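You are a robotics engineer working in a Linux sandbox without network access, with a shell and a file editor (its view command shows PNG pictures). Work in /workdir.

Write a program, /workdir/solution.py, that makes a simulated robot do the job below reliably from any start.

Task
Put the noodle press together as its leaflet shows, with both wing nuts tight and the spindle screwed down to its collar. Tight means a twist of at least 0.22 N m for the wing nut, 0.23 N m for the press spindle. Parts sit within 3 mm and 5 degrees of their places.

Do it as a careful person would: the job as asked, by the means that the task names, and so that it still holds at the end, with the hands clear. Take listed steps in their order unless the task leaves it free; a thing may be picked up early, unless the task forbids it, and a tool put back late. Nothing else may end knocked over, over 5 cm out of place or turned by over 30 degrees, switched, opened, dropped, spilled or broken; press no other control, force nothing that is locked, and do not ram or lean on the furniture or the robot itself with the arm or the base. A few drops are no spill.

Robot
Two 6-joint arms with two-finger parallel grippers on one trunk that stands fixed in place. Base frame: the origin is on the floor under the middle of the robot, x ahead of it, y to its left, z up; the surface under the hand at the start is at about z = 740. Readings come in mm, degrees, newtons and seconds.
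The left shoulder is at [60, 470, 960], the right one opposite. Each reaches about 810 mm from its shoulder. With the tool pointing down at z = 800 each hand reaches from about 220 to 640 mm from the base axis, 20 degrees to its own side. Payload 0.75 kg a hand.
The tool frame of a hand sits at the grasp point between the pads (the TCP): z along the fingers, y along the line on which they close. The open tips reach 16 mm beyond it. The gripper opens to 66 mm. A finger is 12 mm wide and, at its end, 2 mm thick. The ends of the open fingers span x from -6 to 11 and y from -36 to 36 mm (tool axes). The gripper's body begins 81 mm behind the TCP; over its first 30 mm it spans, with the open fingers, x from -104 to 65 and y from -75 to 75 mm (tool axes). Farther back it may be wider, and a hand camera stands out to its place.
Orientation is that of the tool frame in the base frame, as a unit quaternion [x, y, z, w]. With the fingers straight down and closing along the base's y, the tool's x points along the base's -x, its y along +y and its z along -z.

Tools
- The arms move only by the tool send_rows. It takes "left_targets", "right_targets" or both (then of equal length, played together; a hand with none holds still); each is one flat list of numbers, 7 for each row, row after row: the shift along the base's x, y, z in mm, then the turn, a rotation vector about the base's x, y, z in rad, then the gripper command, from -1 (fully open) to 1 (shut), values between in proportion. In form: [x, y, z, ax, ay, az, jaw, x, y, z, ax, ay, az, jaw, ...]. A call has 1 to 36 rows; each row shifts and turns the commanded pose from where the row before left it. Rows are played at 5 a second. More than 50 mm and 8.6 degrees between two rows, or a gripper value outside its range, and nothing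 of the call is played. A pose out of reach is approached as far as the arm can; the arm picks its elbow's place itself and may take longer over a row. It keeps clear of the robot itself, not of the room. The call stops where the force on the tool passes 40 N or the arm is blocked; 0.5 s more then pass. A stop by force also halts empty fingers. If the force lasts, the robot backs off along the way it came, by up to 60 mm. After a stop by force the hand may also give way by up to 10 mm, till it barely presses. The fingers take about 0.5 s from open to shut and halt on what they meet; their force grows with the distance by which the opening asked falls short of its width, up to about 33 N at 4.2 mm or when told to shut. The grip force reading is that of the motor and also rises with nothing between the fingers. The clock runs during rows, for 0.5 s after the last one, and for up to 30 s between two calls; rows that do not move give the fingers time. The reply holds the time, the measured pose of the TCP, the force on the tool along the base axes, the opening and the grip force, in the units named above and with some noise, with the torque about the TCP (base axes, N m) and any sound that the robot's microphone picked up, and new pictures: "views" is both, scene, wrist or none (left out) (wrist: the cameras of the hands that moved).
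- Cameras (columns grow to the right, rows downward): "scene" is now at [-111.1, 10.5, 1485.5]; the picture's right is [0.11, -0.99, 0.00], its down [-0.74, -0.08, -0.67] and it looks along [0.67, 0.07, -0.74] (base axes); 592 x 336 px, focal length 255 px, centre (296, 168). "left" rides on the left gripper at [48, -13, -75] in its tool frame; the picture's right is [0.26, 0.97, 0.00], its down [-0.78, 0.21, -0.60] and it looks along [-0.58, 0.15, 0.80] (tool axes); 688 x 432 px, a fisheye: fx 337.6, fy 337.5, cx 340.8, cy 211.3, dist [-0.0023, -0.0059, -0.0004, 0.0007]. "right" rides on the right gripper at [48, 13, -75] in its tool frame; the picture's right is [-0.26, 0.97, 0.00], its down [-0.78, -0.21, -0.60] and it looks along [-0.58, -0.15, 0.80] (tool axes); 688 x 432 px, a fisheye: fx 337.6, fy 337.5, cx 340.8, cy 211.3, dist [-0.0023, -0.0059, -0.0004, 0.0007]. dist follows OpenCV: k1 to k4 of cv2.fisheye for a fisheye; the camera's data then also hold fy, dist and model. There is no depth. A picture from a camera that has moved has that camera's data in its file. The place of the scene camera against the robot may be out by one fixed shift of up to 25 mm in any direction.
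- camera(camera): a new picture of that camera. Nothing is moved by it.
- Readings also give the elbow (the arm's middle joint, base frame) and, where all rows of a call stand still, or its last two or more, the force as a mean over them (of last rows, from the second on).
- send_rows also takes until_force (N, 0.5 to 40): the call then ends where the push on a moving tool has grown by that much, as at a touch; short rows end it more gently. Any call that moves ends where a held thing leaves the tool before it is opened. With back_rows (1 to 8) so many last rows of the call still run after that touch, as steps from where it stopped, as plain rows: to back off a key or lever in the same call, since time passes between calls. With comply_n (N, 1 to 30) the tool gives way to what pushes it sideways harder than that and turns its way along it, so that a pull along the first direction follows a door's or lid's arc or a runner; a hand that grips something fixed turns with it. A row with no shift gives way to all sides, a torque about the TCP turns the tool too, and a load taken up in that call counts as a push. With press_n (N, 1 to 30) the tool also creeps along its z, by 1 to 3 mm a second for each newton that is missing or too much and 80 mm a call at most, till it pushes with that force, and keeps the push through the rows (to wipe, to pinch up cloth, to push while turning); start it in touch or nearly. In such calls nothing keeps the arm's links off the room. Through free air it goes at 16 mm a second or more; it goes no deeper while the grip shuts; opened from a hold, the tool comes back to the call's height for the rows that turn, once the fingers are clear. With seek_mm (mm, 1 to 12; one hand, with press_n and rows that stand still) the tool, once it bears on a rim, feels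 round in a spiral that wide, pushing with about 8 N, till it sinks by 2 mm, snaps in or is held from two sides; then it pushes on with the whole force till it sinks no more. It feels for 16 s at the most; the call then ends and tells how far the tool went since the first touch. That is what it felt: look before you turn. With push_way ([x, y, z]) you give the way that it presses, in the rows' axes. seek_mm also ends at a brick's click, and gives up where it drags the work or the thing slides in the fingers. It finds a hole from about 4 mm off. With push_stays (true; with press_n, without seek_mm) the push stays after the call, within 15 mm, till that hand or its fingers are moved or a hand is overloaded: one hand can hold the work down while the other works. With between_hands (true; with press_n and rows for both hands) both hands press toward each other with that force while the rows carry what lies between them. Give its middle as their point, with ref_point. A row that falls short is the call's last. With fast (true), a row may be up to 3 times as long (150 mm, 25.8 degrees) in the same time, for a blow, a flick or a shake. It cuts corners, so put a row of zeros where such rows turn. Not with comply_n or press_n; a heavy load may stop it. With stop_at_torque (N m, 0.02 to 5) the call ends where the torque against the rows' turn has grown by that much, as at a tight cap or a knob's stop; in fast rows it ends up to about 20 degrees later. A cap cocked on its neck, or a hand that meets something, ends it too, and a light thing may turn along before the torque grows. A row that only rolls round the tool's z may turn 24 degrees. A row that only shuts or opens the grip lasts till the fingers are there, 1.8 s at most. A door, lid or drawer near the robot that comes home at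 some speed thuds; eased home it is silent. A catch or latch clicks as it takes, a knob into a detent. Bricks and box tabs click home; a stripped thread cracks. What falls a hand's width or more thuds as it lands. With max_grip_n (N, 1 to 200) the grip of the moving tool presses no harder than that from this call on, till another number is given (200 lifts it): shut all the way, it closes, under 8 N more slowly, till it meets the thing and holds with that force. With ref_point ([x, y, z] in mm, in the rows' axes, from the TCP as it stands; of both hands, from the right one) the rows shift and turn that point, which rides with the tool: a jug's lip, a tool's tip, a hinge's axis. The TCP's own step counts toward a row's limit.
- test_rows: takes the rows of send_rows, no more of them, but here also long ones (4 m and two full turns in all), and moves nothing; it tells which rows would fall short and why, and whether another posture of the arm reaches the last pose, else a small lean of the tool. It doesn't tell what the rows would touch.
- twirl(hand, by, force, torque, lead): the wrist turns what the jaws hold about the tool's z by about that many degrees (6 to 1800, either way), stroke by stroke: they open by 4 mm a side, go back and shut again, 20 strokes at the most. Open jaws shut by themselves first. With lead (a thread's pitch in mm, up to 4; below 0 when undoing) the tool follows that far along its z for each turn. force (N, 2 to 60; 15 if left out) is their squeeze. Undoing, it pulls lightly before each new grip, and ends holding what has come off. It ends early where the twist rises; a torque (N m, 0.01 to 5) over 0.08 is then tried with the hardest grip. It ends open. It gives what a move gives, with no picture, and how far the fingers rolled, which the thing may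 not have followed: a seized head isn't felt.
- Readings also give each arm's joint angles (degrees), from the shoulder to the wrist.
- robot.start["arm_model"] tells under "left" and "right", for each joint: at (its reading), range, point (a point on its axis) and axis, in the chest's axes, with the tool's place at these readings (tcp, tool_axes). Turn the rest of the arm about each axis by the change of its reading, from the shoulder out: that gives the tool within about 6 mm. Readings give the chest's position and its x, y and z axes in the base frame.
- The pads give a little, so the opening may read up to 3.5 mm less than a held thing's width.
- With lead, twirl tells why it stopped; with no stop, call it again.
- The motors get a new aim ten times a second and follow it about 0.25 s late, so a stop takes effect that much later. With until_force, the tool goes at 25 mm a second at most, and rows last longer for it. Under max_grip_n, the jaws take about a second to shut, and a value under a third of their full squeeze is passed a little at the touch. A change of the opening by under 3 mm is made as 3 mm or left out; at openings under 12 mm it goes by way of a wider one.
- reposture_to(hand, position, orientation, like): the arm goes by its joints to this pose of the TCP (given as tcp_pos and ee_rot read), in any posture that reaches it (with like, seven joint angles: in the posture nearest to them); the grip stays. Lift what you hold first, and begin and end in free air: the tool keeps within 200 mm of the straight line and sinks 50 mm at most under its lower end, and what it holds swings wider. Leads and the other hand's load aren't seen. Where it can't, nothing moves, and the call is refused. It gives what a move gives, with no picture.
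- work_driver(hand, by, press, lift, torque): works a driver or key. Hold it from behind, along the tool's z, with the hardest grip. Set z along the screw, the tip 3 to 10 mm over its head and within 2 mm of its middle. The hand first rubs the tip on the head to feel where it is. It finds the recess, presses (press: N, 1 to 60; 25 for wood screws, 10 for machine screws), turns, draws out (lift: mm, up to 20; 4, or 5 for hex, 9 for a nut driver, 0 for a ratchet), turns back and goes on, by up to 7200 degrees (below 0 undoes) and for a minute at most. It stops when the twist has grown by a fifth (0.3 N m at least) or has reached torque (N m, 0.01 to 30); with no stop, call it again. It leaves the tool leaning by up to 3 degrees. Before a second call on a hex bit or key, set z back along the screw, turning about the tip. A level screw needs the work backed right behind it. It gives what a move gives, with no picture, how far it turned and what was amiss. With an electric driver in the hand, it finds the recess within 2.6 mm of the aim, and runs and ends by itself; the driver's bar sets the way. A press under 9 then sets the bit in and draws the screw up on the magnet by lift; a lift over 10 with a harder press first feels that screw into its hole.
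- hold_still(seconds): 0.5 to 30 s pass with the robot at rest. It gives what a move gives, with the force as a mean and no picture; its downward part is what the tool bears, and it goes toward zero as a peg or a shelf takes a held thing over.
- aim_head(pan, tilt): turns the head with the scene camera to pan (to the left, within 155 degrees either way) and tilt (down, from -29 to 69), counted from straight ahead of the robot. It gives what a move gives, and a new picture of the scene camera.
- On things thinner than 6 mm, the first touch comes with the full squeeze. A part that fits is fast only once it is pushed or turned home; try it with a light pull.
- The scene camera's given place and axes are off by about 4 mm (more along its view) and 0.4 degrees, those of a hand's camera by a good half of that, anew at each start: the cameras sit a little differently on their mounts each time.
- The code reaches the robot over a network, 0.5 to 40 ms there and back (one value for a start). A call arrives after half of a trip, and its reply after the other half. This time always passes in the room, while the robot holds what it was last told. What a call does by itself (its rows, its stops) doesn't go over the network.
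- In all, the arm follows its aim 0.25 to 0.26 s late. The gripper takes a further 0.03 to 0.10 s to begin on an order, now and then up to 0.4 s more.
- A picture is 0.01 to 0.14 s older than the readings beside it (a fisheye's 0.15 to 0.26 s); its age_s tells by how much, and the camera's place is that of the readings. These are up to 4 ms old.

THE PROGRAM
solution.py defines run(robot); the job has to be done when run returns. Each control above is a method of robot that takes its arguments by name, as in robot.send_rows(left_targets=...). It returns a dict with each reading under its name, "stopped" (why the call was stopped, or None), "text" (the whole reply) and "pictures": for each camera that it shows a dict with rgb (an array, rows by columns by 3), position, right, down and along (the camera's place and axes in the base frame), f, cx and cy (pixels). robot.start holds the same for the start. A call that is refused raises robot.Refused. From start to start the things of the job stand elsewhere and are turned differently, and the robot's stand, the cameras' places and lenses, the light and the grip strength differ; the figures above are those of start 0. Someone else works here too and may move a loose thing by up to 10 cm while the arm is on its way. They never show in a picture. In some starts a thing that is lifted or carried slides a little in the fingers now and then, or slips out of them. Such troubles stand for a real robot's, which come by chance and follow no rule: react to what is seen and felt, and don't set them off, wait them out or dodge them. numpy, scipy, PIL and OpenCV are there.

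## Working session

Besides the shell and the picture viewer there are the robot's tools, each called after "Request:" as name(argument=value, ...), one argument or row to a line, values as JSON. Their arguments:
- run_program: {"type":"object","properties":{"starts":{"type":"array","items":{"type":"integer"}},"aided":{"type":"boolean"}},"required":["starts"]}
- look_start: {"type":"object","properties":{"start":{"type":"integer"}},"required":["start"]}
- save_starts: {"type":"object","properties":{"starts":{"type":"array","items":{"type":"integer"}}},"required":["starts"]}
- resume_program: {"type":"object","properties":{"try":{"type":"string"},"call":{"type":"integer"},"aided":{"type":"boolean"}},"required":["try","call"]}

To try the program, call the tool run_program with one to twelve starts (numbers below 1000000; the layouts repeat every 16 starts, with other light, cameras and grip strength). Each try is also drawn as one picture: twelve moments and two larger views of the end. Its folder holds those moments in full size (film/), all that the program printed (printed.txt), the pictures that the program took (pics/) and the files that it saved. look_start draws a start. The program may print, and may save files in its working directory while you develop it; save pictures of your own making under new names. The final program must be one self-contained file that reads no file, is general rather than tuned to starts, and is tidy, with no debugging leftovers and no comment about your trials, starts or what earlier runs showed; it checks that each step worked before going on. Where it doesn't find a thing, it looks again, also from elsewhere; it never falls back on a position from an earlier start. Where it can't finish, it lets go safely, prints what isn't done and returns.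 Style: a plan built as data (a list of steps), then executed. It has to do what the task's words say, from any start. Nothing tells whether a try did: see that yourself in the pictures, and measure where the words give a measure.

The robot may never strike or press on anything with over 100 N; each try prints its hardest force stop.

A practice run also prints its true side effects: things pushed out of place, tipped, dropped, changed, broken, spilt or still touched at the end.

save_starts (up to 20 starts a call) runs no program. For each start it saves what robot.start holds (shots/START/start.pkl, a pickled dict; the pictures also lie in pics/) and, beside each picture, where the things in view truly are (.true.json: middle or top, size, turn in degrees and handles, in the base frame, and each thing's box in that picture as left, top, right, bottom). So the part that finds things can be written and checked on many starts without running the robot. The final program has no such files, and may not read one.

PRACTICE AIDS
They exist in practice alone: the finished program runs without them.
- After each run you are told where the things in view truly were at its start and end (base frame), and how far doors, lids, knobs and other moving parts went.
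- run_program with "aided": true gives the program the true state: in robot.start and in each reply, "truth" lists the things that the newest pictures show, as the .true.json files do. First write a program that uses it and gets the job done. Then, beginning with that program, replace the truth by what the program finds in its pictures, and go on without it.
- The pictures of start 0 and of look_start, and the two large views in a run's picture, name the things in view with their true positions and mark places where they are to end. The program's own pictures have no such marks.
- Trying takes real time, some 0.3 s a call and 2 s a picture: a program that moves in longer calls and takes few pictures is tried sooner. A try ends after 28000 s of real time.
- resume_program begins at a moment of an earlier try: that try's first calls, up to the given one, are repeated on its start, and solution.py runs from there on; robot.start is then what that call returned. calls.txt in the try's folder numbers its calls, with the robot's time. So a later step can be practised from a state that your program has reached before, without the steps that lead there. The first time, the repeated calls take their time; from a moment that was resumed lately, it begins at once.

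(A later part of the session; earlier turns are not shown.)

```bash
cd /workdir && ls && wc -l src/*.py && cat mk.sh && ls runs | tail -20
```

```text
calls.py
cl.py
close.pkl
crop.py
d1.txt
d2.txt
dev.py
devv.py
dshots.py
e1.py
e2.py
e3.py
e4.py
e5.py
ed.py
exp
fuzz.py
jl.py
lay.py
lg.py
mk.sh
mon.sh
mont.py
off.py
old
ov.py
pics
runs
s1.pkl
s2.pkl
sag.py
shots
slide.py
solution.py
src
start0
t1.py
t10.py
t11.py
t12.py
t13.py
t14.py
t15.py
t16.py
t17.py
t18.py
t19.py
t2.py
t20.py
t21.py
t22.py
t23.py
t24.py
t25.py
t26.py
t27.py
t28.py
t29.py
t3.py
t4.py
t5.py
t6.py
t7.py
t8.py
t9.py
tbase.py
tclose.py
tdet.py
tplan.py
tune.py
why.py
wr.py
wr2.py
wr3.py
    90 src/a_geometry.py
   184 src/b_shapes.py
    86 src/c_kit.py
   313 src/d_vision.py
    74 src/e_arm.py
   107 src/f_belief.py
   122 src/g_room.py
   375 src/h_rig.py
   243 src/i_grasps.py
    52 src/j_layout.py
   109 src/j_search.py
   229 src/k_look.py
   421 src/k_move.py
   179 src/l_wrench.py
    69 src/m_plan.py
  2653 total
#!/bin/sh
# mk.sh [exp file]: build solution.py from src (+ harness + experiment)
cd /workdir; if [ -n "$1" ]; then cat src/*.py exp/harness.py exp/$1.py > solution.py; else cat src/*.py > solution.py; fi; python3 -m py_compile solution.py && rm -rf __pycache__
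048_start74
049_start74
050_start82
050_start86
050_start87
050_start89
050_start93
050_start94
051_start100
051_start107
051_start87
051_start89
051_start93
051_start97
052_start101
052_start102
052_start103
052_start104
052_start109
052_start110
```

```bash
cd /workdir && cat src/k_move.py
```

```text
# ---------------------------------------------------- taking and setting down
def resting_spread(mm, degrees):
    """How far off a part that rests on the bench may be."""
    return spread_of((mm, mm, 0.4), (0.4, 0.4, degrees))


def headroom(name, part, tool):
    """How far a tool has to rise for its fingertips to be over the part."""
    return apply(part, shape_of(name).corners)[:, 2].max() - apply(tool, PAD)[2] + 15


def rise_by(rig, hand, height):
    rig.arms[hand].relax()
    return rig.glide(hand, shifted(rig.tool(hand), height * Z), 10.0)


def push_down(rig, hand, depth):
    """Sends a hand further down in steps, but no further once it bears on something."""
    steps, bearing = int(np.ceil(depth / 5)), rig.reply[hand + "_contact_force"][2] + 8
    for _ in range(steps):
        if rig.reply[hand + "_contact_force"][2] < bearing:
            rig.glide(hand, shifted(rig.belief.tool(hand, rig.arms[hand].aim), -depth / steps * Z), 3.0, touching=True)


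def descend(rig, hand, goal):
    """Lowers a hand to a pose. If friction leaves it short, it is sent further, for as long as it follows."""
    rig.glide(hand, goal, 6.0, touching=True)
    before, short = np.inf, rig.tool(hand)[2, 3] - goal[2, 3]
    while 2.5 < short < before - 1:
        push_down(rig, hand, min(short, 5))
        before, short = short, rig.tool(hand)[2, 3] - goal[2, 3]


def shut_on(rig, plan):
    """Shuts the fingers. True if they hold the part as planned.

    A nut is held lightly, and by its wings only if they lie square between the pads: else it would shoot out.
    """
    arm, width = rig.arms[plan.hand], plan.grasp["width"]
    if kind_of(plan.name) != "nut":
        rig.fingers(plan.hand, 0, pushing=not plan.grasp["fits"])
    else:
        rig.fingers(plan.hand, 0, pushing=True, force=6)
        if plan.grasp["fits"] and arm.width < width - 0.5:
            return False
        rig.fingers(plan.hand, 0, pushing=True, force=12)
    return abs(arm.width - width) < 5 if plan.grasp["fits"] else arm.width > 1.5


def take(rig, plan):
    """Grips a part as planned."""
    name, hand, arm, sink = plan.name, plan.hand, rig.arms[plan.hand], handling(plan.name).sink
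    held = inv(rig.where(name)) @ plan.start @ plan.grasp["tool"]

    def target(rise):
        return shifted(rig.where(name) @ held, rise * Z)

    def refind():
        return rig.look(hand, "board", name).found[name]

    above = headroom(name, rig.where(name), target(0))
    arm.opening = plan.grasp["opening"]
    go(rig, hand, target(above + 30), [target(0)])
    rig.belief.loosen(name, "pose", resting_spread(3, 4))
    seen, lead = refind(), np.zeros(3)
    for _ in range(3):
        rig.glide(hand, target(above + 2))
        if not (refind() or seen):
            raise Lost("the %s is not where it was" % name)
        rig.settle(hand, target(above - 3), 1.5, 4)
        descend(rig, hand, shifted(target(1 + sink / 3), lead))
        off = difference(rig.tool(hand), target(1 + sink / 3))[:3]
        if np.linalg.norm((off * [1, 1, 0.5]) @ target(0)[:3, :3] * [1, 0.6, 1]) < 2.5:
            break
        seen, lead = False, lead - np.clip(off, -4, 4) * [0.6, 0.6, 0]
        rig.belief.loosen(name, "pose", resting_spread(2, 3))
    if sink:
        push_down(rig, hand, 1 + 4 * sink / 3)
    if not shut_on(rig, plan):
        rig.misses.append((hand, target(0)))
        rig.fingers(hand, plan.grasp["opening"])
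        rise_by(rig, hand, above + 20)
        raise Lost("the fingers missed the " + name)
    grip = inv(rig.tool(hand)) @ rig.where(name) @ held @ inv(plan.grasp["tool"])
    off = untwist(pose(-PAD) @ grip @ plan.grasp["tool"] @ pose(PAD)) * [1, 0, 1, 0, 1, 0]
    arm.held, arm.held_width = name, arm.width
    rig.belief.put(name, hand, pose(PAD) @ twist(off) @ pose(-PAD) @ inv(plan.grasp["tool"]),
                   spread_of((1.5, 0.4, 1.5), (4, 4, 4) if kind_of(name) == "nut" else (2, 4, 2)), PAD)


def pick_up(rig, plan):
    name, hand, lift = plan.name, plan.hand, lift_for(rig, plan.name)
    take(rig, plan)
    height = rig.tool(hand)[2, 3]
    rise_by(rig, hand, lift + 5)
    if rig.tool(hand)[2, 3] < height + lift / 3:
        let_go(rig, plan, None, rig.where(name), resting_spread(4, 8))
        raise Setback("the %s doesn't come free" % name)


def check_grip(rig, hand, *names):
    """Looks at the part in a hand, which may have slid in the fingers. True if it was seen."""
    name = rig.arms[hand].held
    before = rig.belief.part(name, "pose").copy()
    rig.belief.loosen(name, "pose", spread_of((1, 0.1, 1), (0.5, 2, 0.5)))
    view = rig.look(hand, name, *names)
    if not view.found[name]:
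        rig.belief.loosen(name, "pose", spread_of((6, 1, 6), (4, 14, 4)))
        rig.see(view, name)
    slid = rig.belief.part(name, "pose") - before
    rig.belief.loosen(name, "pose", 0.6 * slid[:, None])  # from so near, one view may mislead
    return view.found[name]


def grasp_of(rig, hand):
    """The grasp that a hand really has, as an array of one."""
    tool, width = inv(rig.grip(hand)), rig.arms[hand].width
    return np.array([(tool, tool, 0, width, min(width + 14, FULL_OPENING), True)], GRASP)


def let_go(rig, plan, carrier, T, spread):
    """Opens the fingers and lifts them off the part, which is then believed to be at T on the carrier."""
    hand, arm = plan.hand, rig.arms[plan.hand]
    above = headroom(plan.name, rig.where(plan.name), rig.tool(hand))
    arm.held = None
    rig.belief.put(plan.name, carrier, T, spread)
    rig.fingers(hand, arm.width + 13)
    rise_by(rig, hand, max(above, plan.retreat) + 10)


def set_down(rig, plan):
    """Puts the held part down at its stop-over."""
    name, hand = plan.name, plan.hand
    tool = plan.end @ plan.grasp["tool"]
    go(rig, hand, shifted(tool, 40 * Z), [tool], 30.0)
    check_grip(rig, hand, "board")
    level = plan.end @ inv(rig.grip(hand))
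    if np.isfinite(strain(rig.belief.joints(hand, level))) and angle_between(level[:3, 2], tool[:3, 2]) < 15:
        tool = level
    tips = [(PAD[0], side * rig.arms[hand].width / 2, 16) for side in (1, -1)]
    tool = shifted(tool, (BOARD_TOP - apply(tool, np.vstack([apply(rig.grip(hand), shape_of(name).corners), tips]))[:, 2].min()) * Z)
    rig.glide(hand, shifted(tool, 10 * Z), 10.0, touching=True)
    rig.glide(hand, shifted(tool, -3 * Z), 3.0, touching=True)
    let_go(rig, plan, None, plan.end, resting_spread(4, 8))


def put_away(rig, hand):
    """Puts down what a hand holds, wherever that is easiest: so that it rests steadily, or else as it hangs."""
    name, grasp, plans = rig.arms[hand].held, grasp_of(rig, hand), []
    lowest = max(apply(rig.grip(hand), shape_of(name).corners)[:, 2].max(), 17)
    for rests, steady in stop_overs(rig, name):
        alike = (rests[:, None] @ handling(name).likes).reshape(-1, 4, 4)
        hanging = pose(np.r_[apply(rests[0], shape_of(name).centre)[:2], BOARD_TOP + lowest], STRAIGHT_DOWN) @ spins(12) @ rig.grip(hand)
        for ends, extra in ((alike, 0 if steady else 3), (hanging, 4)):
            costs = ease(rig, hand, pose(6 * Z) @ ends, grasp, (40, 0), rig.keep_out + rig.bodies([name]))[-1, :, 0]
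            plans.append(Carry(costs.min() + extra, name, hand, None, grasp[0], ends[costs.argmin()]))
    plans = [plan for plan in plans if np.isfinite(plan.cost)]
    if not plans:
        raise Setback("there is no place to put the %s down" % name)
    set_down(rig, min(plans, key=lambda plan: plan.cost))


# -------------------------------------------------------------------- fitting
LEDGE = 192.0  # where the rods widen, under their threads
SUPPORTS = {"die": "cradle", "barrel": "die", "piston": "barrel", "spindle": "bar"}
THREADED = ("nut", "spindle")


def off_axis(rig):
    """The barrel's shift from the axis of the press."""
    return (rig.middle("barrel") - seat_of(rig, "barrel")[:3, 3]) * [1, 1, 0]


class Fitting:
    """Brings a held part to its seat, while the other hand looks on."""

    def __init__(self, rig, plan):
        self.rig, self.plan, self.name, self.hand = rig, plan, plan.name, plan.hand
        self.how = handling(plan.name)
        self.support = SUPPORTS.get(kind_of(plan.name), "base")
        self.seen = [self.name] + [self.support] * (self.support != "base")
        self.end = inv(rig.where("base")) @ plan.end
        self.onlooker = other(plan.hand)

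    def seat(self, x=None):
        """The seat, centred on what bears the part."""
        base = self.rig.where("base", x)
        off = apply(inv(base) @ self.rig.where(self.support, x), shape_of(self.support).centre) * [1, 1, 0]
        return base @ shifted(self.end, off)

    def target(self, rise):
        return shifted(self.seat(), rise * Z) @ inv(self.rig.grip(self.hand))

    def offset(self, x=None):
        return inv(self.seat(x)) @ self.rig.where(self.name, x)

    def rise(self):
        return self.offset()[2, 3]

    def beside(self):
        """How far the part, or an end of it, is off its way in."""
        off = self.offset()
        return np.hypot(*off[:2, 3]) + abs(rotvec(off)[2]) * self.how.span

    def doubt(self):
        """How unsure it is how the part lies over its seat: in mm, and in which direction."""
        covariance = self.rig.belief.doubt(self.offset)
        sizes, axes = np.linalg.eigh(covariance[:2, :2] + np.diag([covariance[5, 5] * self.how.span ** 2, 0]))
        return np.sqrt(sizes[1]), self.rig.where(self.name)[:3, :2] @ axes[:, 1]

    def hover(self):
        """Holds the part over its seat for both hands to look at. If it has slid far in the fingers, the way in is planned anew."""
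        rig, hand, plan = self.rig, self.hand, self.plan
        go(rig, hand, self.target(self.how.entry + 18), [self.target(plan.fall)], 30.0)
        if not check_grip(rig, hand, *self.seen[1:]):
            raise Setback("the %s has slid in the fingers" % self.name)
        self.survey()
        slid, start = untwist(rig.grip(hand) @ plan.grasp["tool"]), self.target(self.how.entry)
        askew = angle_between(rig.reachable(hand, start)[:3, 2], start[:3, 2])
        if np.linalg.norm(slid[:3]) > 9 or np.degrees(np.linalg.norm(slid[3:])) > 12 or askew > 3:
            plan.grasp = grasp_of(rig, hand)[0]
            falls, ends, costs = putting_costs(rig, hand, self.name, plan.grasp[None], rig.keep_out + rig.bodies([self.name]))
            if not np.isfinite(costs.min()):
                raise Setback("the %s can't be fitted as it is held now" % self.name)
            f, e, _ = np.unravel_index(costs.argmin(), costs.shape)
            plan.fall, self.end = falls[f], inv(rig.where("base")) @ ends[e]
            self.hover()

    def survey(self):
        """Has the other hand look at part and seat, each time across the direction that is least sure."""
        rig = self.rig
        way = rig.belief.joints(self.hand, np.array([self.target(rise) for rise in np.linspace(self.plan.fall, self.how.entry + 35, 5)]))
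        avoid = [body for q in way for body in rig.arm_bodies(self.hand, q)]
        point, direction = self.seat()[:3, 3] + (self.how.entry + 6) * Z, self.doubt()[1]
        if kind_of(self.name) == "nut":  # a finger could hide all of it
            point = apply(rig.where(self.name), 5 * Z)
        for _ in range(3):
            posture = vantage(rig, self.onlooker, point, self.how.elevations[0], 130 + self.how.span / 2, direction, self.seen, avoid=avoid)
            view = self.refind(look_from(rig, self.onlooker, posture, *self.seen))
            size, direction = self.doubt() if view.found[self.name] else (np.inf, point - view.pose[:3, 3])
            if size < 0.5:
                break

    def refind(self, view):
        """If the part isn't where it should be in a view, looks whether it shows plainly farther off."""
        belief = self.rig.belief
        if not view.found[self.name]:
            doubts = belief.P.copy()
            belief.loosen(self.name, "pose", spread_of((4, 3, 4), (3, 10, 3)))
            if not self.rig.see(view, self.name, share=0.5):
                belief.P = doubts
        return view

    def line_up(self):
        for _ in range(3):
            self.rig.settle(self.hand, self.target(self.how.entry + 5), 0.8, 4)
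            self.refind(self.rig.look(self.onlooker, *self.seen))
            if self.beside() < 1.1:
                break

    def watch(self):
        """Looks at the part after a push, which may have moved it in the fingers."""
        self.rig.belief.loosen(self.name, "pose", spread_of((0.7, 0.1, 0.7), (0.5, 2, 0.5)))
        self.rig.jolted(0.4)
        self.refind(self.rig.look(self.onlooker, *self.seen))

    def enter(self, feeling):
        """Tries to start the part into its seat, straight or by feeling round for it. True if it went in, at both ends."""
        rig, hand, how = self.rig, self.hand, self.how
        if feeling:
            rig.send(hand, rig.arms[hand].rows([rig.arms[hand].aim] * 2), press_n=2, seek_mm=4, push_way=[0, 0, -1])
        else:
            rig.glide(hand, self.target(how.entry - how.start), 3.0, touching=True)
        self.watch()
        return self.rise() + how.span * abs(self.offset()[2, 1]) < how.entry - (2 if how.span else 4)

    def lower(self):
        """Slides the part down to where it is let go: in short steps, so that a catch isn't forced but stirred free.

        False if the part has come off its way.
        """
        rig, hand, fall, catches = self.rig, self.hand, self.plan.fall, 0
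        ledge = LEDGE - self.end[2, 3] if self.support == "base" else -np.inf
        enough = fall + (6 if fall else 2.5)
        while self.rise() > enough and catches < 8:
            near_ledge = -8 < self.rise() - ledge < 10
            rise = max(self.rise() - (6 if near_ledge else 18), fall - 3, ledge - 4 if self.rise() > ledge + 2 else -np.inf)
            if not rig.glide(hand, self.target(rise), 5.0, touching=True):
                break
            if self.rise() > max(rise + (2.5 if near_ledge or rise < 0 else 6), enough):
                catches += 1
                if self.how.span or catches % 3 == 0:
                    self.watch()
                    if self.beside() > 12:
                        return False
                    if not self.how.span or angle_between(self.offset()[:3, 2], Z) > 2.5:
                        rig.glide(hand, self.target(self.rise()), 3.0, touching=True)
                rig.stir(hand, 3, min(1 + catches, 4), self.how.span / 700)
        return True

    def centre(self):
        """Swirls the part round the press's axis. That draws all that lies loose under it to the middle of its play."""
        rig = self.rig
        for _ in range(3):
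            rig.swirl(self.hand, shifted(rig.where("base") @ self.end, (self.plan.fall + 1) * Z) @ inv(rig.grip(self.hand)))
            rig.belief.put(self.support, "base", pose(SEATS[self.support]), resting_spread(1, 0.3))
            rig.look(self.onlooker, "barrel")
            if np.linalg.norm(off_axis(rig)) < 0.9:
                break

    def run(self):
        rig = self.rig
        for attempt in range(6):
            self.hover()
            self.line_up()
            if self.enter(feeling=attempt % 3 == 2) and self.lower():
                break
            rig.glide(self.hand, self.target(self.how.entry + 18), 8.0)
        else:
            raise Setback("the %s won't go in" % self.name)
        if self.name in ("barrel", "piston"):
            self.centre()
        rig.jolted()
        let_go(rig, self.plan, "base", inv(rig.where("base")) @ self.seat(), self.how.play)


def accept_if_seated(rig, name, T):
    """True if a part that was seen at T sits in its seat; the belief then has it on the press."""
    how, offset = handling(name), inv(seat_of(rig, name)) @ T
    beside = np.hypot(*offset[:2, 3]) + how.span * abs(offset[0, 1])
    if beside > 6 or not -13 < offset[2, 3] < 4.5 or angle_between(offset[:3, 2], Z) > 6:
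        return False
    level = pose(offset[:3, 3] * [0, 0, kind_of(name) in THREADED], rot(Z, yaw_of(offset[:3, 0])))
    rig.belief.put(name, "base", pose(SEATS[name]) @ level, how.play)
    return True


def seen_in_seat(rig, name):
    """Looks along the way into a part's seat. True if it is all the way in. The belief has it where it was seen, or not at all."""
    how, shape, views = handling(name), shape_of(name), []
    point = apply(seat_of(rig, name), shape.centre)
    way_in = Shape().drum(25 + how.span, 0, how.entry + shape.corners[:, 2].max(), BLACK), seat_of(rig, name)
    rises, turned, spread = np.arange(0, how.entry + 10, 20), spins(1), spread_of((1.4, 1.4, 7), (2, 2, 0.5))
    if kind_of(name) in THREADED:
        turned, spread = spins(12)[:6], spread_of((1, 1, 7), (2, 2, 10))
    if name == "piston":  # part of the way down, the barrel's rim would pass for its top
        point, rises, spread = point + 25 * Z, np.r_[0, 42:80:7], spread_of((0.8, 0.8, 2.5), (2, 2, 0.5))
    for view in islice(views_of(rig, name, point, how.elevations[1], 130 + shape.radius, [way_in]), 2):
        if name in SUPPORTS:
            rig.see(view, SUPPORTS[name])
        views.append(view)
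        seat, others = seat_of(rig, name), rig.bodies([name])
        best = max((fit_near(views, shape, shifted(seat @ spin, rise * Z), spread, others) for rise in rises for spin in turned), key=merit)
        if best.share > how.shows and merit(best) > 2 and accept_if_seated(rig, name, best.pose):
            return True
    if best.share > how.shows + 0.06 and merit(best) > 10:
        rig.belief.put(name, None, best.pose, spread_of(1, 1))
    else:
        rig.lose(name)
    return False


def carry(rig, plan):
    pick_up(rig, plan)
    if plan.fall is None:
        set_down(rig, plan)
    else:
        Fitting(rig, plan).run()


def fit(rig, name):
    """Brings a part to its seat, by way of stop-overs if need be, and sees that it sits there."""
    for _ in range(5):
        over_seat = np.linalg.norm((rig.middle(name) - seat_of(rig, name)[:3, 3])[:2]) < 30 and rig.middle(name)[2] > BOARD_TOP + 70
        if over_seat and seen_in_seat(rig, name):
            return
        locate(rig, name)
        if accept_if_seated(rig, name, rig.where(name)):
            return
        carry(rig, plan_carry(rig, name))
    raise Setback("the %s doesn't sit" % name)


def centre_stack(rig):
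    """The die, the barrel and the piston each have play, which adds up: sees that they stand on the axis of the press."""
    how = handling("barrel")
    fit(rig, "barrel")
    for allowed in (1.3, 1.5, 1.7):
        rig.belief.loosen("barrel", "pose", resting_spread(2, 0.3))
        for view in islice(views_of(rig, "barrel", rig.middle("barrel"), 30, 150), 2):
            rig.see(view, "barrel")
        parts, plans = rig.where("barrel") @ spins(how.turns), []
        for hand in HANDS:
            costs = ease(rig, hand, parts, how.grasps, (60, 30, 0), rig.keep_out + rig.bodies(["barrel"]))[-1] + how.grasps["cost"]
            p, k = np.unravel_index(costs.argmin(), costs.shape)
            plans.append(Carry(costs.min(), "barrel", hand, parts[p], how.grasps[k], parts[p], 0))
        plan = min(plans, key=lambda plan: plan.cost)
        if np.linalg.norm(off_axis(rig)) < allowed or not np.isfinite(plan.cost):
            return
        take(rig, plan)
        middle = shifted(rig.tool(plan.hand), Z - off_axis(rig))
        for _ in range(2):
            rig.swirl(plan.hand, middle)
        let_go(rig, plan, "base", pose(SEATS["barrel"]), how.play)


def fetch_early(rig):
    """Moves those parts to a free spot that the hands couldn't take well once the press has grown."""
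    order = list(SEATS)
    for count, name in enumerate(order):
        if count and name not in ON_STAND:
            later = rig.keep_out + rig.bodies(order[:count + 1]) + [(shape_of(part), seat_of(rig, part)) for part in order[:count]]
            if easiest(rig, name, later) > easiest(rig, name, rig.keep_out + rig.bodies([name])) + STOP_OVER + 1:
                locate(rig, name)
                carry(rig, plan_carry(rig, name, later))


def easiest(rig, name, bodies):
    return min(costs.min() for costs in taking_costs(rig, name, bodies)[1].values())
```

```bash
cd /workdir && cat src/h_rig.py src/m_plan.py
```

```text
# -------------------------------------------------------- the robot, as a rig
FULL_OPENING = 66.0
STRAIGHT_DOWN = rot(Y, 180)


class Setback(Exception):
    """Something didn't go as planned; the step may be tried again."""


class Blocked(Setback):
    """There is no free way."""


class Lost(Setback):
    """A part isn't where it was believed to be."""


class Arm:
    """An arm's readings, and what it was last told.

    aim is where the joints would be if nothing held the hand back. They sag under the arm's weight, and friction
    leaves each of them short by its play; side (-1 to 1) is where in the play it stands. bias is what else is amiss.
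    """
    PLAY = np.radians([0.29, 0.07, 0.37, 0.13, 0.06, 0.37])
    SWING = np.radians([0.7, 1.0, 0.8, 1.0, 0.8, 0.8])  # a turn that surely frees a joint
    MOST_BIAS = np.radians(3.0)
    STIFFNESS = np.array([43, 265, 227, 10, 37, 10.4])  # N m for each radian
    WEIGHT = np.array([0, 13.1, 7.3, 0, 0, 0])  # N at the wrist that the motors leave to each joint's stiffness

    def __init__(self, hand, reply):
        self.hand = hand
        self.q = self.aim = read_joints(hand, reply)
        self.side, self.bias = np.zeros(6), np.zeros(6)
        self.opening, self.width = FULL_OPENING, reply[hand + "_gripper_width"]
        self.held, self.held_width = None, 0.0
        self.lens = View(reply["pictures"][hand])
        self.lens.pose = inv(forward(hand, self.q)) @ self.lens.pose
        self.mounts = [self.lens.pose]  # readings of the camera's pose in the tool frame
        self.asked = self.command()
        if np.linalg.norm(rotvec(self.asked[:3, :3] @ STRAIGHT_DOWN)) < 0.02:  # the rest of the lean is sag, too
            self.asked[:3, :3] = STRAIGHT_DOWN

    def sees(self, points):
        """Which points (in the tool frame) the camera has in view, past the open fingers."""
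        flat, eye = points.reshape(-1, 3), self.lens.pose[:3, 3]
        free = np.isinf(self.lens.cast([(*body, 2.0) for body in hand_bodies(np.eye(4), FULL_OPENING)[1:]], unit(flat - eye))[0])
        return (free & self.lens.inside(self.lens.project(flat), 15)).reshape(points.shape[:-1])

    def give(self):
        """How far the joints sag at their aim, and how much play they have there."""
        tools = forward(self.hand, self.aim + 1e-4 * np.eye(7, 6))
        tip, wrist = (10 * (z[:6] - z[6]) for z in (tools[:, 2, 3], tools[:, 2, 3] - TOOL * tools[:, 2, 2]))
        torque = self.WEIGHT * wrist + 0.8 * (tip - wrist) + 0.5 * bool(self.held) * tip
        return torque / self.STIFFNESS, self.PLAY + np.radians([0, 1.33, 0, 0, 0, 0]) * np.abs(wrist)

    def command(self):
        """The pose to ask for, so that the joints come to rest at their aim."""
        sag, play = self.give()
        return forward(self.hand, self.aim + self.bias + sag + play * self.side)

    def rows(self, path):
        """Rows that take the joints along a path of postures."""
        rows = []
        for q in path:
            moves = np.abs(q - self.aim) * LEVERS > 0.12
            self.side, self.aim = np.where(moves, np.sign(q - self.aim), self.side), np.where(moves, q, self.aim)
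            step = difference(self.command(), self.asked)
            only_rolls = np.linalg.norm(step[:3]) < 0.1 and np.linalg.norm(np.cross(step[3:], self.asked[:3, 2])) < 3e-4
            parts = 1 + int(max(np.linalg.norm(step[:3]) / 49.5, np.degrees(np.linalg.norm(step[3:])) / (23.5 if only_rolls else 8.55)))
            step = np.r_[np.round(step[:3] / parts, 1), np.round(step[3:] / parts, 4)]  # no finer than the robot counts
            self.asked = pose(self.asked[:3, 3] + parts * step[:3], Rotation.from_rotvec(parts * step[3:]).as_matrix() @ self.asked[:3, :3])
            rows += [[*step, 1 - 2 * self.opening / FULL_OPENING]] * parts
        return rows

    def stopped(self):
        """After a stop, rows count from the pose that keeps the tool where it is."""
        self.relax()
        self.asked = forward(self.hand, self.q + 0.76 * self.give()[0])

    def learn(self):
        """Puts what the joints fell short by, in free air, down to bias."""
        self.bias, self.aim = np.clip(self.bias + self.aim - self.q, -self.MOST_BIAS, self.MOST_BIAS), self.q

    def relax(self):
        """From the next row on, the arm stays where it is and pushes nowhere."""
        self.aim, self.side = self.q, np.zeros(6)


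def eased(length, step):
    """Shares of a way that start and end slowly and are at most one step apart."""
    n = int(np.ceil(length / step)) + 2 * (length > 0.5 * step) + (length == 0)
    speeds = np.minimum(np.minimum(np.arange(1, n + 1), np.arange(n, 0, -1) ** 1.5), 3)
    return np.cumsum(speeds) / speeds.sum()


def between(A, B, shares):
    """Poses on the straight way from A to B."""
    d = difference(B, A)
    return np.array([pose(A[:3, 3] + s * d[:3], Rotation.from_rotvec(s * d[3:]).as_matrix() @ A[:3, :3]) for s in shares])


class Rig:
    """Moves the arms, takes pictures, and keeps what is believed about the robot and the things around it."""

    def __init__(self, robot):
        self.robot, self.reply = robot, robot.start
        self.arms = {hand: Arm(hand, robot.start) for hand in HANDS}
        self.belief = Belief()
        self.keep_out = []  # (shape, pose) of spaces that the arms stay out of
        self.last_seen = {}  # for each part that is missing, a point near which it should be
        self.misses = []  # (hand, tool pose) of the grasps that failed

    def call(self, name, **arguments):
        self.reply = getattr(self.robot, name)(**arguments)
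        for hand, arm in self.arms.items():
            q, arm.width = read_joints(hand, self.reply), self.reply[hand + "_gripper_width"]
            if np.abs(q - arm.q).max() > 1e-3:
                self.belief.moved(hand, np.linalg.norm(q - arm.q))
            arm.q = q
        return self.reply

    # Where things are.
    def tool(self, hand, x=None):
        return self.belief.tool(hand, self.arms[hand].q, x)

    def where(self, name, x=None):
        carrier = self.belief.carrier(name)
        frame = np.eye(4) if carrier is None else self.tool(carrier, x) if carrier in HANDS else self.where(carrier, x)
        return frame @ self.belief.local(name, x)

    def grip(self, hand):
        """The held part's pose in the tool frame."""
        return self.belief.local(self.arms[hand].held)

    def bodies(self, but=()):
        return [(shape_of(name), self.where(name)) for name in self.belief.anchors if name not in but]

    def middle(self, name):
        return apply(self.where(name), shape_of(name).centre) if name in self.belief.anchors else self.last_seen[name]

    def inland(self, points):
        """How far points are inside the board's edges."""
        return np.min(KIT["board"].corners.max(0)[:2] - np.abs(apply(inv(self.where("board")), points)[:, :2]), 1)

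    def lose(self, name):
        """Gives up the belief about where a part is."""
        self.last_seen[name] = self.middle(name)
        self.belief.anchors.pop(name, None)
        for arm in self.arms.values():
            if arm.held == name:
                arm.held = None

    def jolted(self, mm=0.7):
        """The press stands loose, so a push may have shifted it."""
        self.belief.loosen("base", "pose", spread_of((mm, mm, 0), (0, 0, 0.45 * mm)))

    def arm_bodies(self, hand, q=None):
        arm = self.arms[hand]
        forearm, tool = self.belief.links(hand, arm.q if q is None else q)
        upper = pose(shoulder(hand), align(Z, forearm[:3, 3] - shoulder(hand)))
        return hand_bodies(tool, arm.width) + [(LINK, forearm), (LINK, upper)]

    def obstacles(self, hand):
        return self.keep_out + self.bodies([self.arms[hand].held]) + self.arm_bodies(other(hand))

    def clearance(self, hand, opening=None, bodies=None):
        """A function that tells the room which an arm, with what it holds, has in each of some postures."""
        arm, bodies = self.arms[hand], bodies or self.obstacles(hand)

        def room(q):
            forearms, tools = self.belief.links(hand, q)
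            least = hand_clearance(forearms, tools, opening or (arm.width if arm.held else max(arm.opening, 1)), bodies).min(0)
            if arm.held:
                least = np.minimum(least, PART_CLOUDS[kind_of(arm.held)].clearance(tools @ self.grip(hand), bodies))
            return least

        return room

    # Moving.
    def send(self, hand, rows, **options):
        """True if the rows were played to their end."""
        arm = self.arms[hand]
        for part in np.array_split(rows, (len(rows) + 35) // 36):
            reply = self.call("send_rows", **{hand + "_targets": part.ravel().tolist()}, **options)
            name, done = arm.held, not (reply["stopped"] or "out of reach" in reply["text"] or "press_n" in options)
            if not done:
                arm.stopped()
            if name and ("left the tool" in (reply["stopped"] or "") or arm.width < 0.4 * arm.held_width):
                arm.stopped()
                self.lose(name)
                raise Lost("the %s has slipped out of the fingers" % name)
            if not done:
                return False
        return True

    def play(self, hand, path, still=1, touching=False, **options):
        """Sends an arm along a path. True if it wasn't stopped. With touching, a lag is put down to contact."""
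        arm = self.arms[hand]
        done = self.send(hand, arm.rows([*path] + [path[-1] if len(path) else arm.aim] * still), **options)
        if done and not touching and len(path):
            arm.learn()
        return done

    def travel(self, hand, goal, speed=40.0):
        """Takes an arm to a posture, round all that is in the way. If it can be, a load stays low and over the board."""
        arm = self.arms[hand]
        ends, room = np.array([arm.aim, goal]), self.clearance(hand)
        room_at_ends, leeway_at_ends, places = room(ends) - 0.5, leeway(ends).min(1) - 0.12, forward(hand, ends)[:, :3, 3]

        def free(q):
            away = np.linalg.norm((q[:, None] - ends) * LEVERS, axis=2)
            needed = np.minimum((room_at_ends + 0.1 * away).min(1), ROOMY - 1)
            return (room(q) > needed) & (leeway(q).min(1) > np.minimum((leeway_at_ends + away / 500).min(1), 0))

        def safe(ceiling, q):
            points = forward(hand, q)[:, :3, 3]
            return free(q) & (points[:, 2] < ceiling) & (self.inland(points) > min(*self.inland(places) - 15, 70))

        ceilings = (places[:, 2].max() + 20, max(*places[:, 2], 1040) + 60) if arm.held else ()
        for allowed in [partial(safe, ceiling) for ceiling in ceilings] + [free]:
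            way = find_way(arm.aim, goal, allowed)
            if way:
                break
        else:
            raise Blocked("no free way for the %s arm" % hand)
        path = []
        for a, b in zip(way, way[1:]):
            tools = forward(hand, np.linspace(a, b, 11))
            steps = np.array([difference(B, A) for A, B in zip(tools, tools[1:])])
            length = 10 * max(np.linalg.norm(steps[:, :3], axis=1).max(), 380 * np.linalg.norm(steps[:, 3:], axis=1).max())
            path += [a + s * (b - a) for s in eased(length, speed)]
        if not self.play(hand, path):
            raise Setback("the %s arm was stopped on its way" % hand)

    def reachable(self, hand, tool):
        """A tool pose, leant toward the shoulder if it would stretch the elbow: a straight arm can't be steered."""
        lean = rot(np.cross(shoulder(hand) - tool[:3, 3], tool[:3, 2]), 0.25)
        for _ in range(120):
            if np.degrees(self.belief.joints(hand, tool)[2]) > 27:
                break
            tool = pose(tool[:3, 3], lean @ tool[:3, :3])
        return tool

    def line(self, hand, goal, speed=15.0):
        """The path that takes the tool straight to a pose."""
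        start, goal = self.belief.tool(hand, self.arms[hand].aim), self.reachable(hand, goal)
        d = difference(goal, start)
        length = max(np.linalg.norm(d[:3]), 200 * np.linalg.norm(d[3:]))
        return self.belief.joints(hand, between(start, goal, eased(length, speed)))

    def glide(self, hand, goal, speed=15.0, **options):
        return self.play(hand, self.line(hand, goal, speed), **options)

    def settle(self, hand, goal, within=1.2, tries=5, back=Z):
        """Brings the tool to a pose in free air. Each try comes in the same way, so that friction errs alike."""
        arm, goal = self.arms[hand], self.reachable(hand, goal)
        q = self.belief.joints(hand, goal)
        away = self.belief.joints(hand, self.reachable(hand, shifted(goal, 12 * back))) - q
        away = np.where(away < 0, -1, 1) * np.maximum(np.abs(away), arm.SWING)
        for _ in range(tries):
            d = difference(goal, self.tool(hand))
            height = d[:3] @ back
            if np.linalg.norm(d[:3] - height * back) < within and abs(height) < 2 * within and np.linalg.norm(d[3:]) < within / 80:
                return True
            self.play(hand, [(arm.aim + q + away) / 2] + [q + share * away for share in (1, 1, 0.75, 0.5, 0.3, 0.15, 0.05, 0)])
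        return False

    def stir(self, hand, down, sideways, torque):
        """Pushes a part that is on its way in lightly down and to all sides in turn (N), and twists it to and fro (N m)."""
        arm = self.arms[hand]
        give = jacobian(hand, arm.q)[[0, 1, 2, 5]] / [[1000], [1000], [1000], [1]] / arm.STIFFNESS
        loads = [(sideways * np.cos(a), sideways * np.sin(a), -down, torque * np.sin(1.5 * a)) for a in np.arange(24) * np.pi / 6]
        self.play(hand, arm.q + np.array(loads + [(0, 0, -down, 0)]) @ give, touching=True)

    def swirl(self, hand, goal, radius=3.5):
        """Takes the tool round a pose in three ever smaller circles."""
        goal = self.reachable(hand, goal)
        spiral = np.linspace(radius, 0, 35)[:, None] * turns(2, np.arange(35) * np.pi / 6)[:, :, 0]
        self.play(hand, self.belief.joints(hand, np.array([shifted(goal, offset) for offset in spiral])))

    def anchor(self, hand):
        """In free air: sends the arm to the very pose that the rows are believed to count from. A stop leaves that in doubt."""
        asked = self.arms[hand].asked
        with suppress(self.robot.Refused):
            self.call("reposture_to", hand=hand, position=asked[:3, 3].tolist(), like=list(self.reply[hand + "_joint angles"]),
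                      orientation=Rotation.from_matrix(asked[:3, :3]).as_quat().tolist())

    def fingers(self, hand, opening, pushing=False, force=200):
        """Opens or shuts the fingers. Unless it is to go on pushing, the arm relaxes first."""
        arm = self.arms[hand]
        if not pushing:
            arm.relax()
        rows = arm.rows([arm.aim])
        arm.opening = float(np.clip(opening, 0, FULL_OPENING))
        self.send(hand, rows + arm.rows([arm.aim] * 2), max_grip_n=force)

    # Looking.
    def picture(self, camera, reply=None):
        """A view whose camera(x) gives its camera's pose for a state x of the belief."""
        if reply is None and camera == "scene":
            reply = self.robot.camera(camera=camera)
        elif reply is None:
            self.play(camera, [], views="wrist")
            reply = self.reply
        view, belief = View(reply["pictures"][camera]), self.belief
        view.owner, view.found, view.missing = camera, {}, {}
        if camera == "scene":
            read = view.pose
            view.camera = lambda x: read @ twist(belief.part(camera, "mount", x))
        else:
            q, mounts = self.arms[camera].q, self.arms[camera].mounts
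            mounts.append(inv(forward(camera, q)) @ view.pose)
            mount = mounts[0] @ twist(np.mean([untwist(inv(mounts[0]) @ T) for T in mounts], 0))
            view.camera = lambda x: belief.tool(camera, q, x) @ mount @ twist(belief.part(camera, "mount", x))
        return self.place(view)

    def place(self, view):
        view.pose = view.camera(self.belief.x)
        view.blockers = [(shape, T, 2.5) for hand in HANDS for shape, T in self.arm_bodies(hand)
                         if hand != view.owner or shape in FINGERS.values()]
        return view

    def gauge(self, view):
        """Corrects the place of a hand's camera by the outline of its own, empty fingers."""
        hand = view.owner

        def measure(spread):
            fit = Fit([view], hand_bodies(self.tool(hand), self.arms[hand].width)[1:], self.tool(hand), spread).search()
            return fit if fit.share > 0.5 else None

        view.blockers = []
        fit = self.belief.observe(lambda x: inv(view.camera(x)) @ self.tool(hand, x), measure)
        self.place(view)
        return fit

    def see(self, view, name, share=0.27):
        """Corrects the belief by what a view shows of a thing. True if that share of its edges showed."""
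        shape, held = shape_of(name), self.belief.carrier(name) in HANDS
        needed = 25 if name in ("base", "board") else 5 if held and self.belief.carrier(name) != view.owner else 10

        def frame(x):
            return self.where(name, x) @ pose(shape.centre)

        def measure(spread):
            fit = (LoadFit if held else Fit)([view], [(shape, self.where(name))], frame(None), spread, self.bodies([name])).search()
            view.missing[name] = fit.expected > 80 and fit.share < 0.2
            return fit if fit.support > needed and fit.share > share and fit.z @ fit.z < 25 else None

        view.found[name] = self.belief.observe(lambda x: inv(view.camera(x)) @ frame(x), measure) is not None
        self.place(view)
        return view.found[name]

    def look(self, camera, *names):
        """Takes a picture, and corrects the belief by the base and by the named things in it."""
        view = self.picture(camera)
        self.see(view, "base")
        if view.missing["base"]:
            self.refind_base(view)
        for name in names:
            self.see(view, name)
        return view

    def refind_base(self, view):
        """The base should show plainly in this view, and doesn't: looks for it farther and farther off."""
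        for mm in (8, 20, 45):
            self.jolted(mm)
            if self.see(view, "base"):
                break
        raise Setback("the press has shifted")


def other(hand):
    return HANDS[1 - HANDS.index(hand)]


# -------------------------------------------------------------------- the job
PLAN = [
    ("find the press", find_press),
    ("find the parts", survey),
    ("fetch parts that will be hard to reach", fetch_early),
    ("slide the cradle plate down the rods", fit, "cradle"),
    ("set the die in the cradle, cup up", fit, "die"),
    ("stand the barrel in the die", fit, "barrel"),
    ("drop the piston into the barrel, seat up", fit, "piston"),
    ("see that the barrel stands in the middle", centre_stack),
    ("put the first sleeve on its rod", fit, "sleeve left"),
    ("put the second sleeve on its rod", fit, "sleeve right"),
    ("lay the cross bar on the sleeves", fit, "bar"),
    ("screw the first wing nut tight", screw, "nut left"),
    ("screw the second wing nut tight", screw, "nut right"),
    ("screw the spindle down to its collar", screw, "spindle"),
]
TRIES = 8


def stand_clear(rig):
    """Puts down what the hands hold, and parks them."""
    for hand, arm in rig.arms.items():
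        if rig.clearance(hand)(arm.q[None])[0] < 5:
            if not arm.held and arm.opening < 1:
                rig.fingers(hand, 25)
            rise_by(rig, hand, 40)
    for hand, arm in rig.arms.items():
        if arm.held:
            park(rig, other(hand))
            put_away(rig, hand)
    with suppress(Blocked):  # then the other arm has to leave first
        park(rig, HANDS[1])
    for hand in HANDS:
        park(rig, hand)


def recover(rig):
    """Starts afresh after a setback, with empty hands and a new look at the press."""
    stand_clear(rig)
    if "base" in rig.belief.anchors:
        rig.jolted(6)
        look_at_base(rig, call_nearer_hand(rig, rig.middle("base")))


def perform(rig, task, action, *arguments):
    """True if a step was done, at the first try or at a later one."""
    for attempt in range(TRIES):
        try:
            if attempt:
                recover(rig)
            action(rig, *arguments)
            return True
        except (Setback, rig.robot.Refused) as setback:
            print("Setback at '%s': %s." % (task, setback))
    return False


def run(robot):
    rig = Rig(robot)
    to_do = list(PLAN)
    while to_do and perform(rig, *to_do[0]):
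        print("Done: %s." % to_do.pop(0)[0])
    for task, *_ in to_do:
        print("NOT done: %s." % task)
    if not perform(rig, "stand clear", stand_clear):
        print("NOT done: stand clear.")
```

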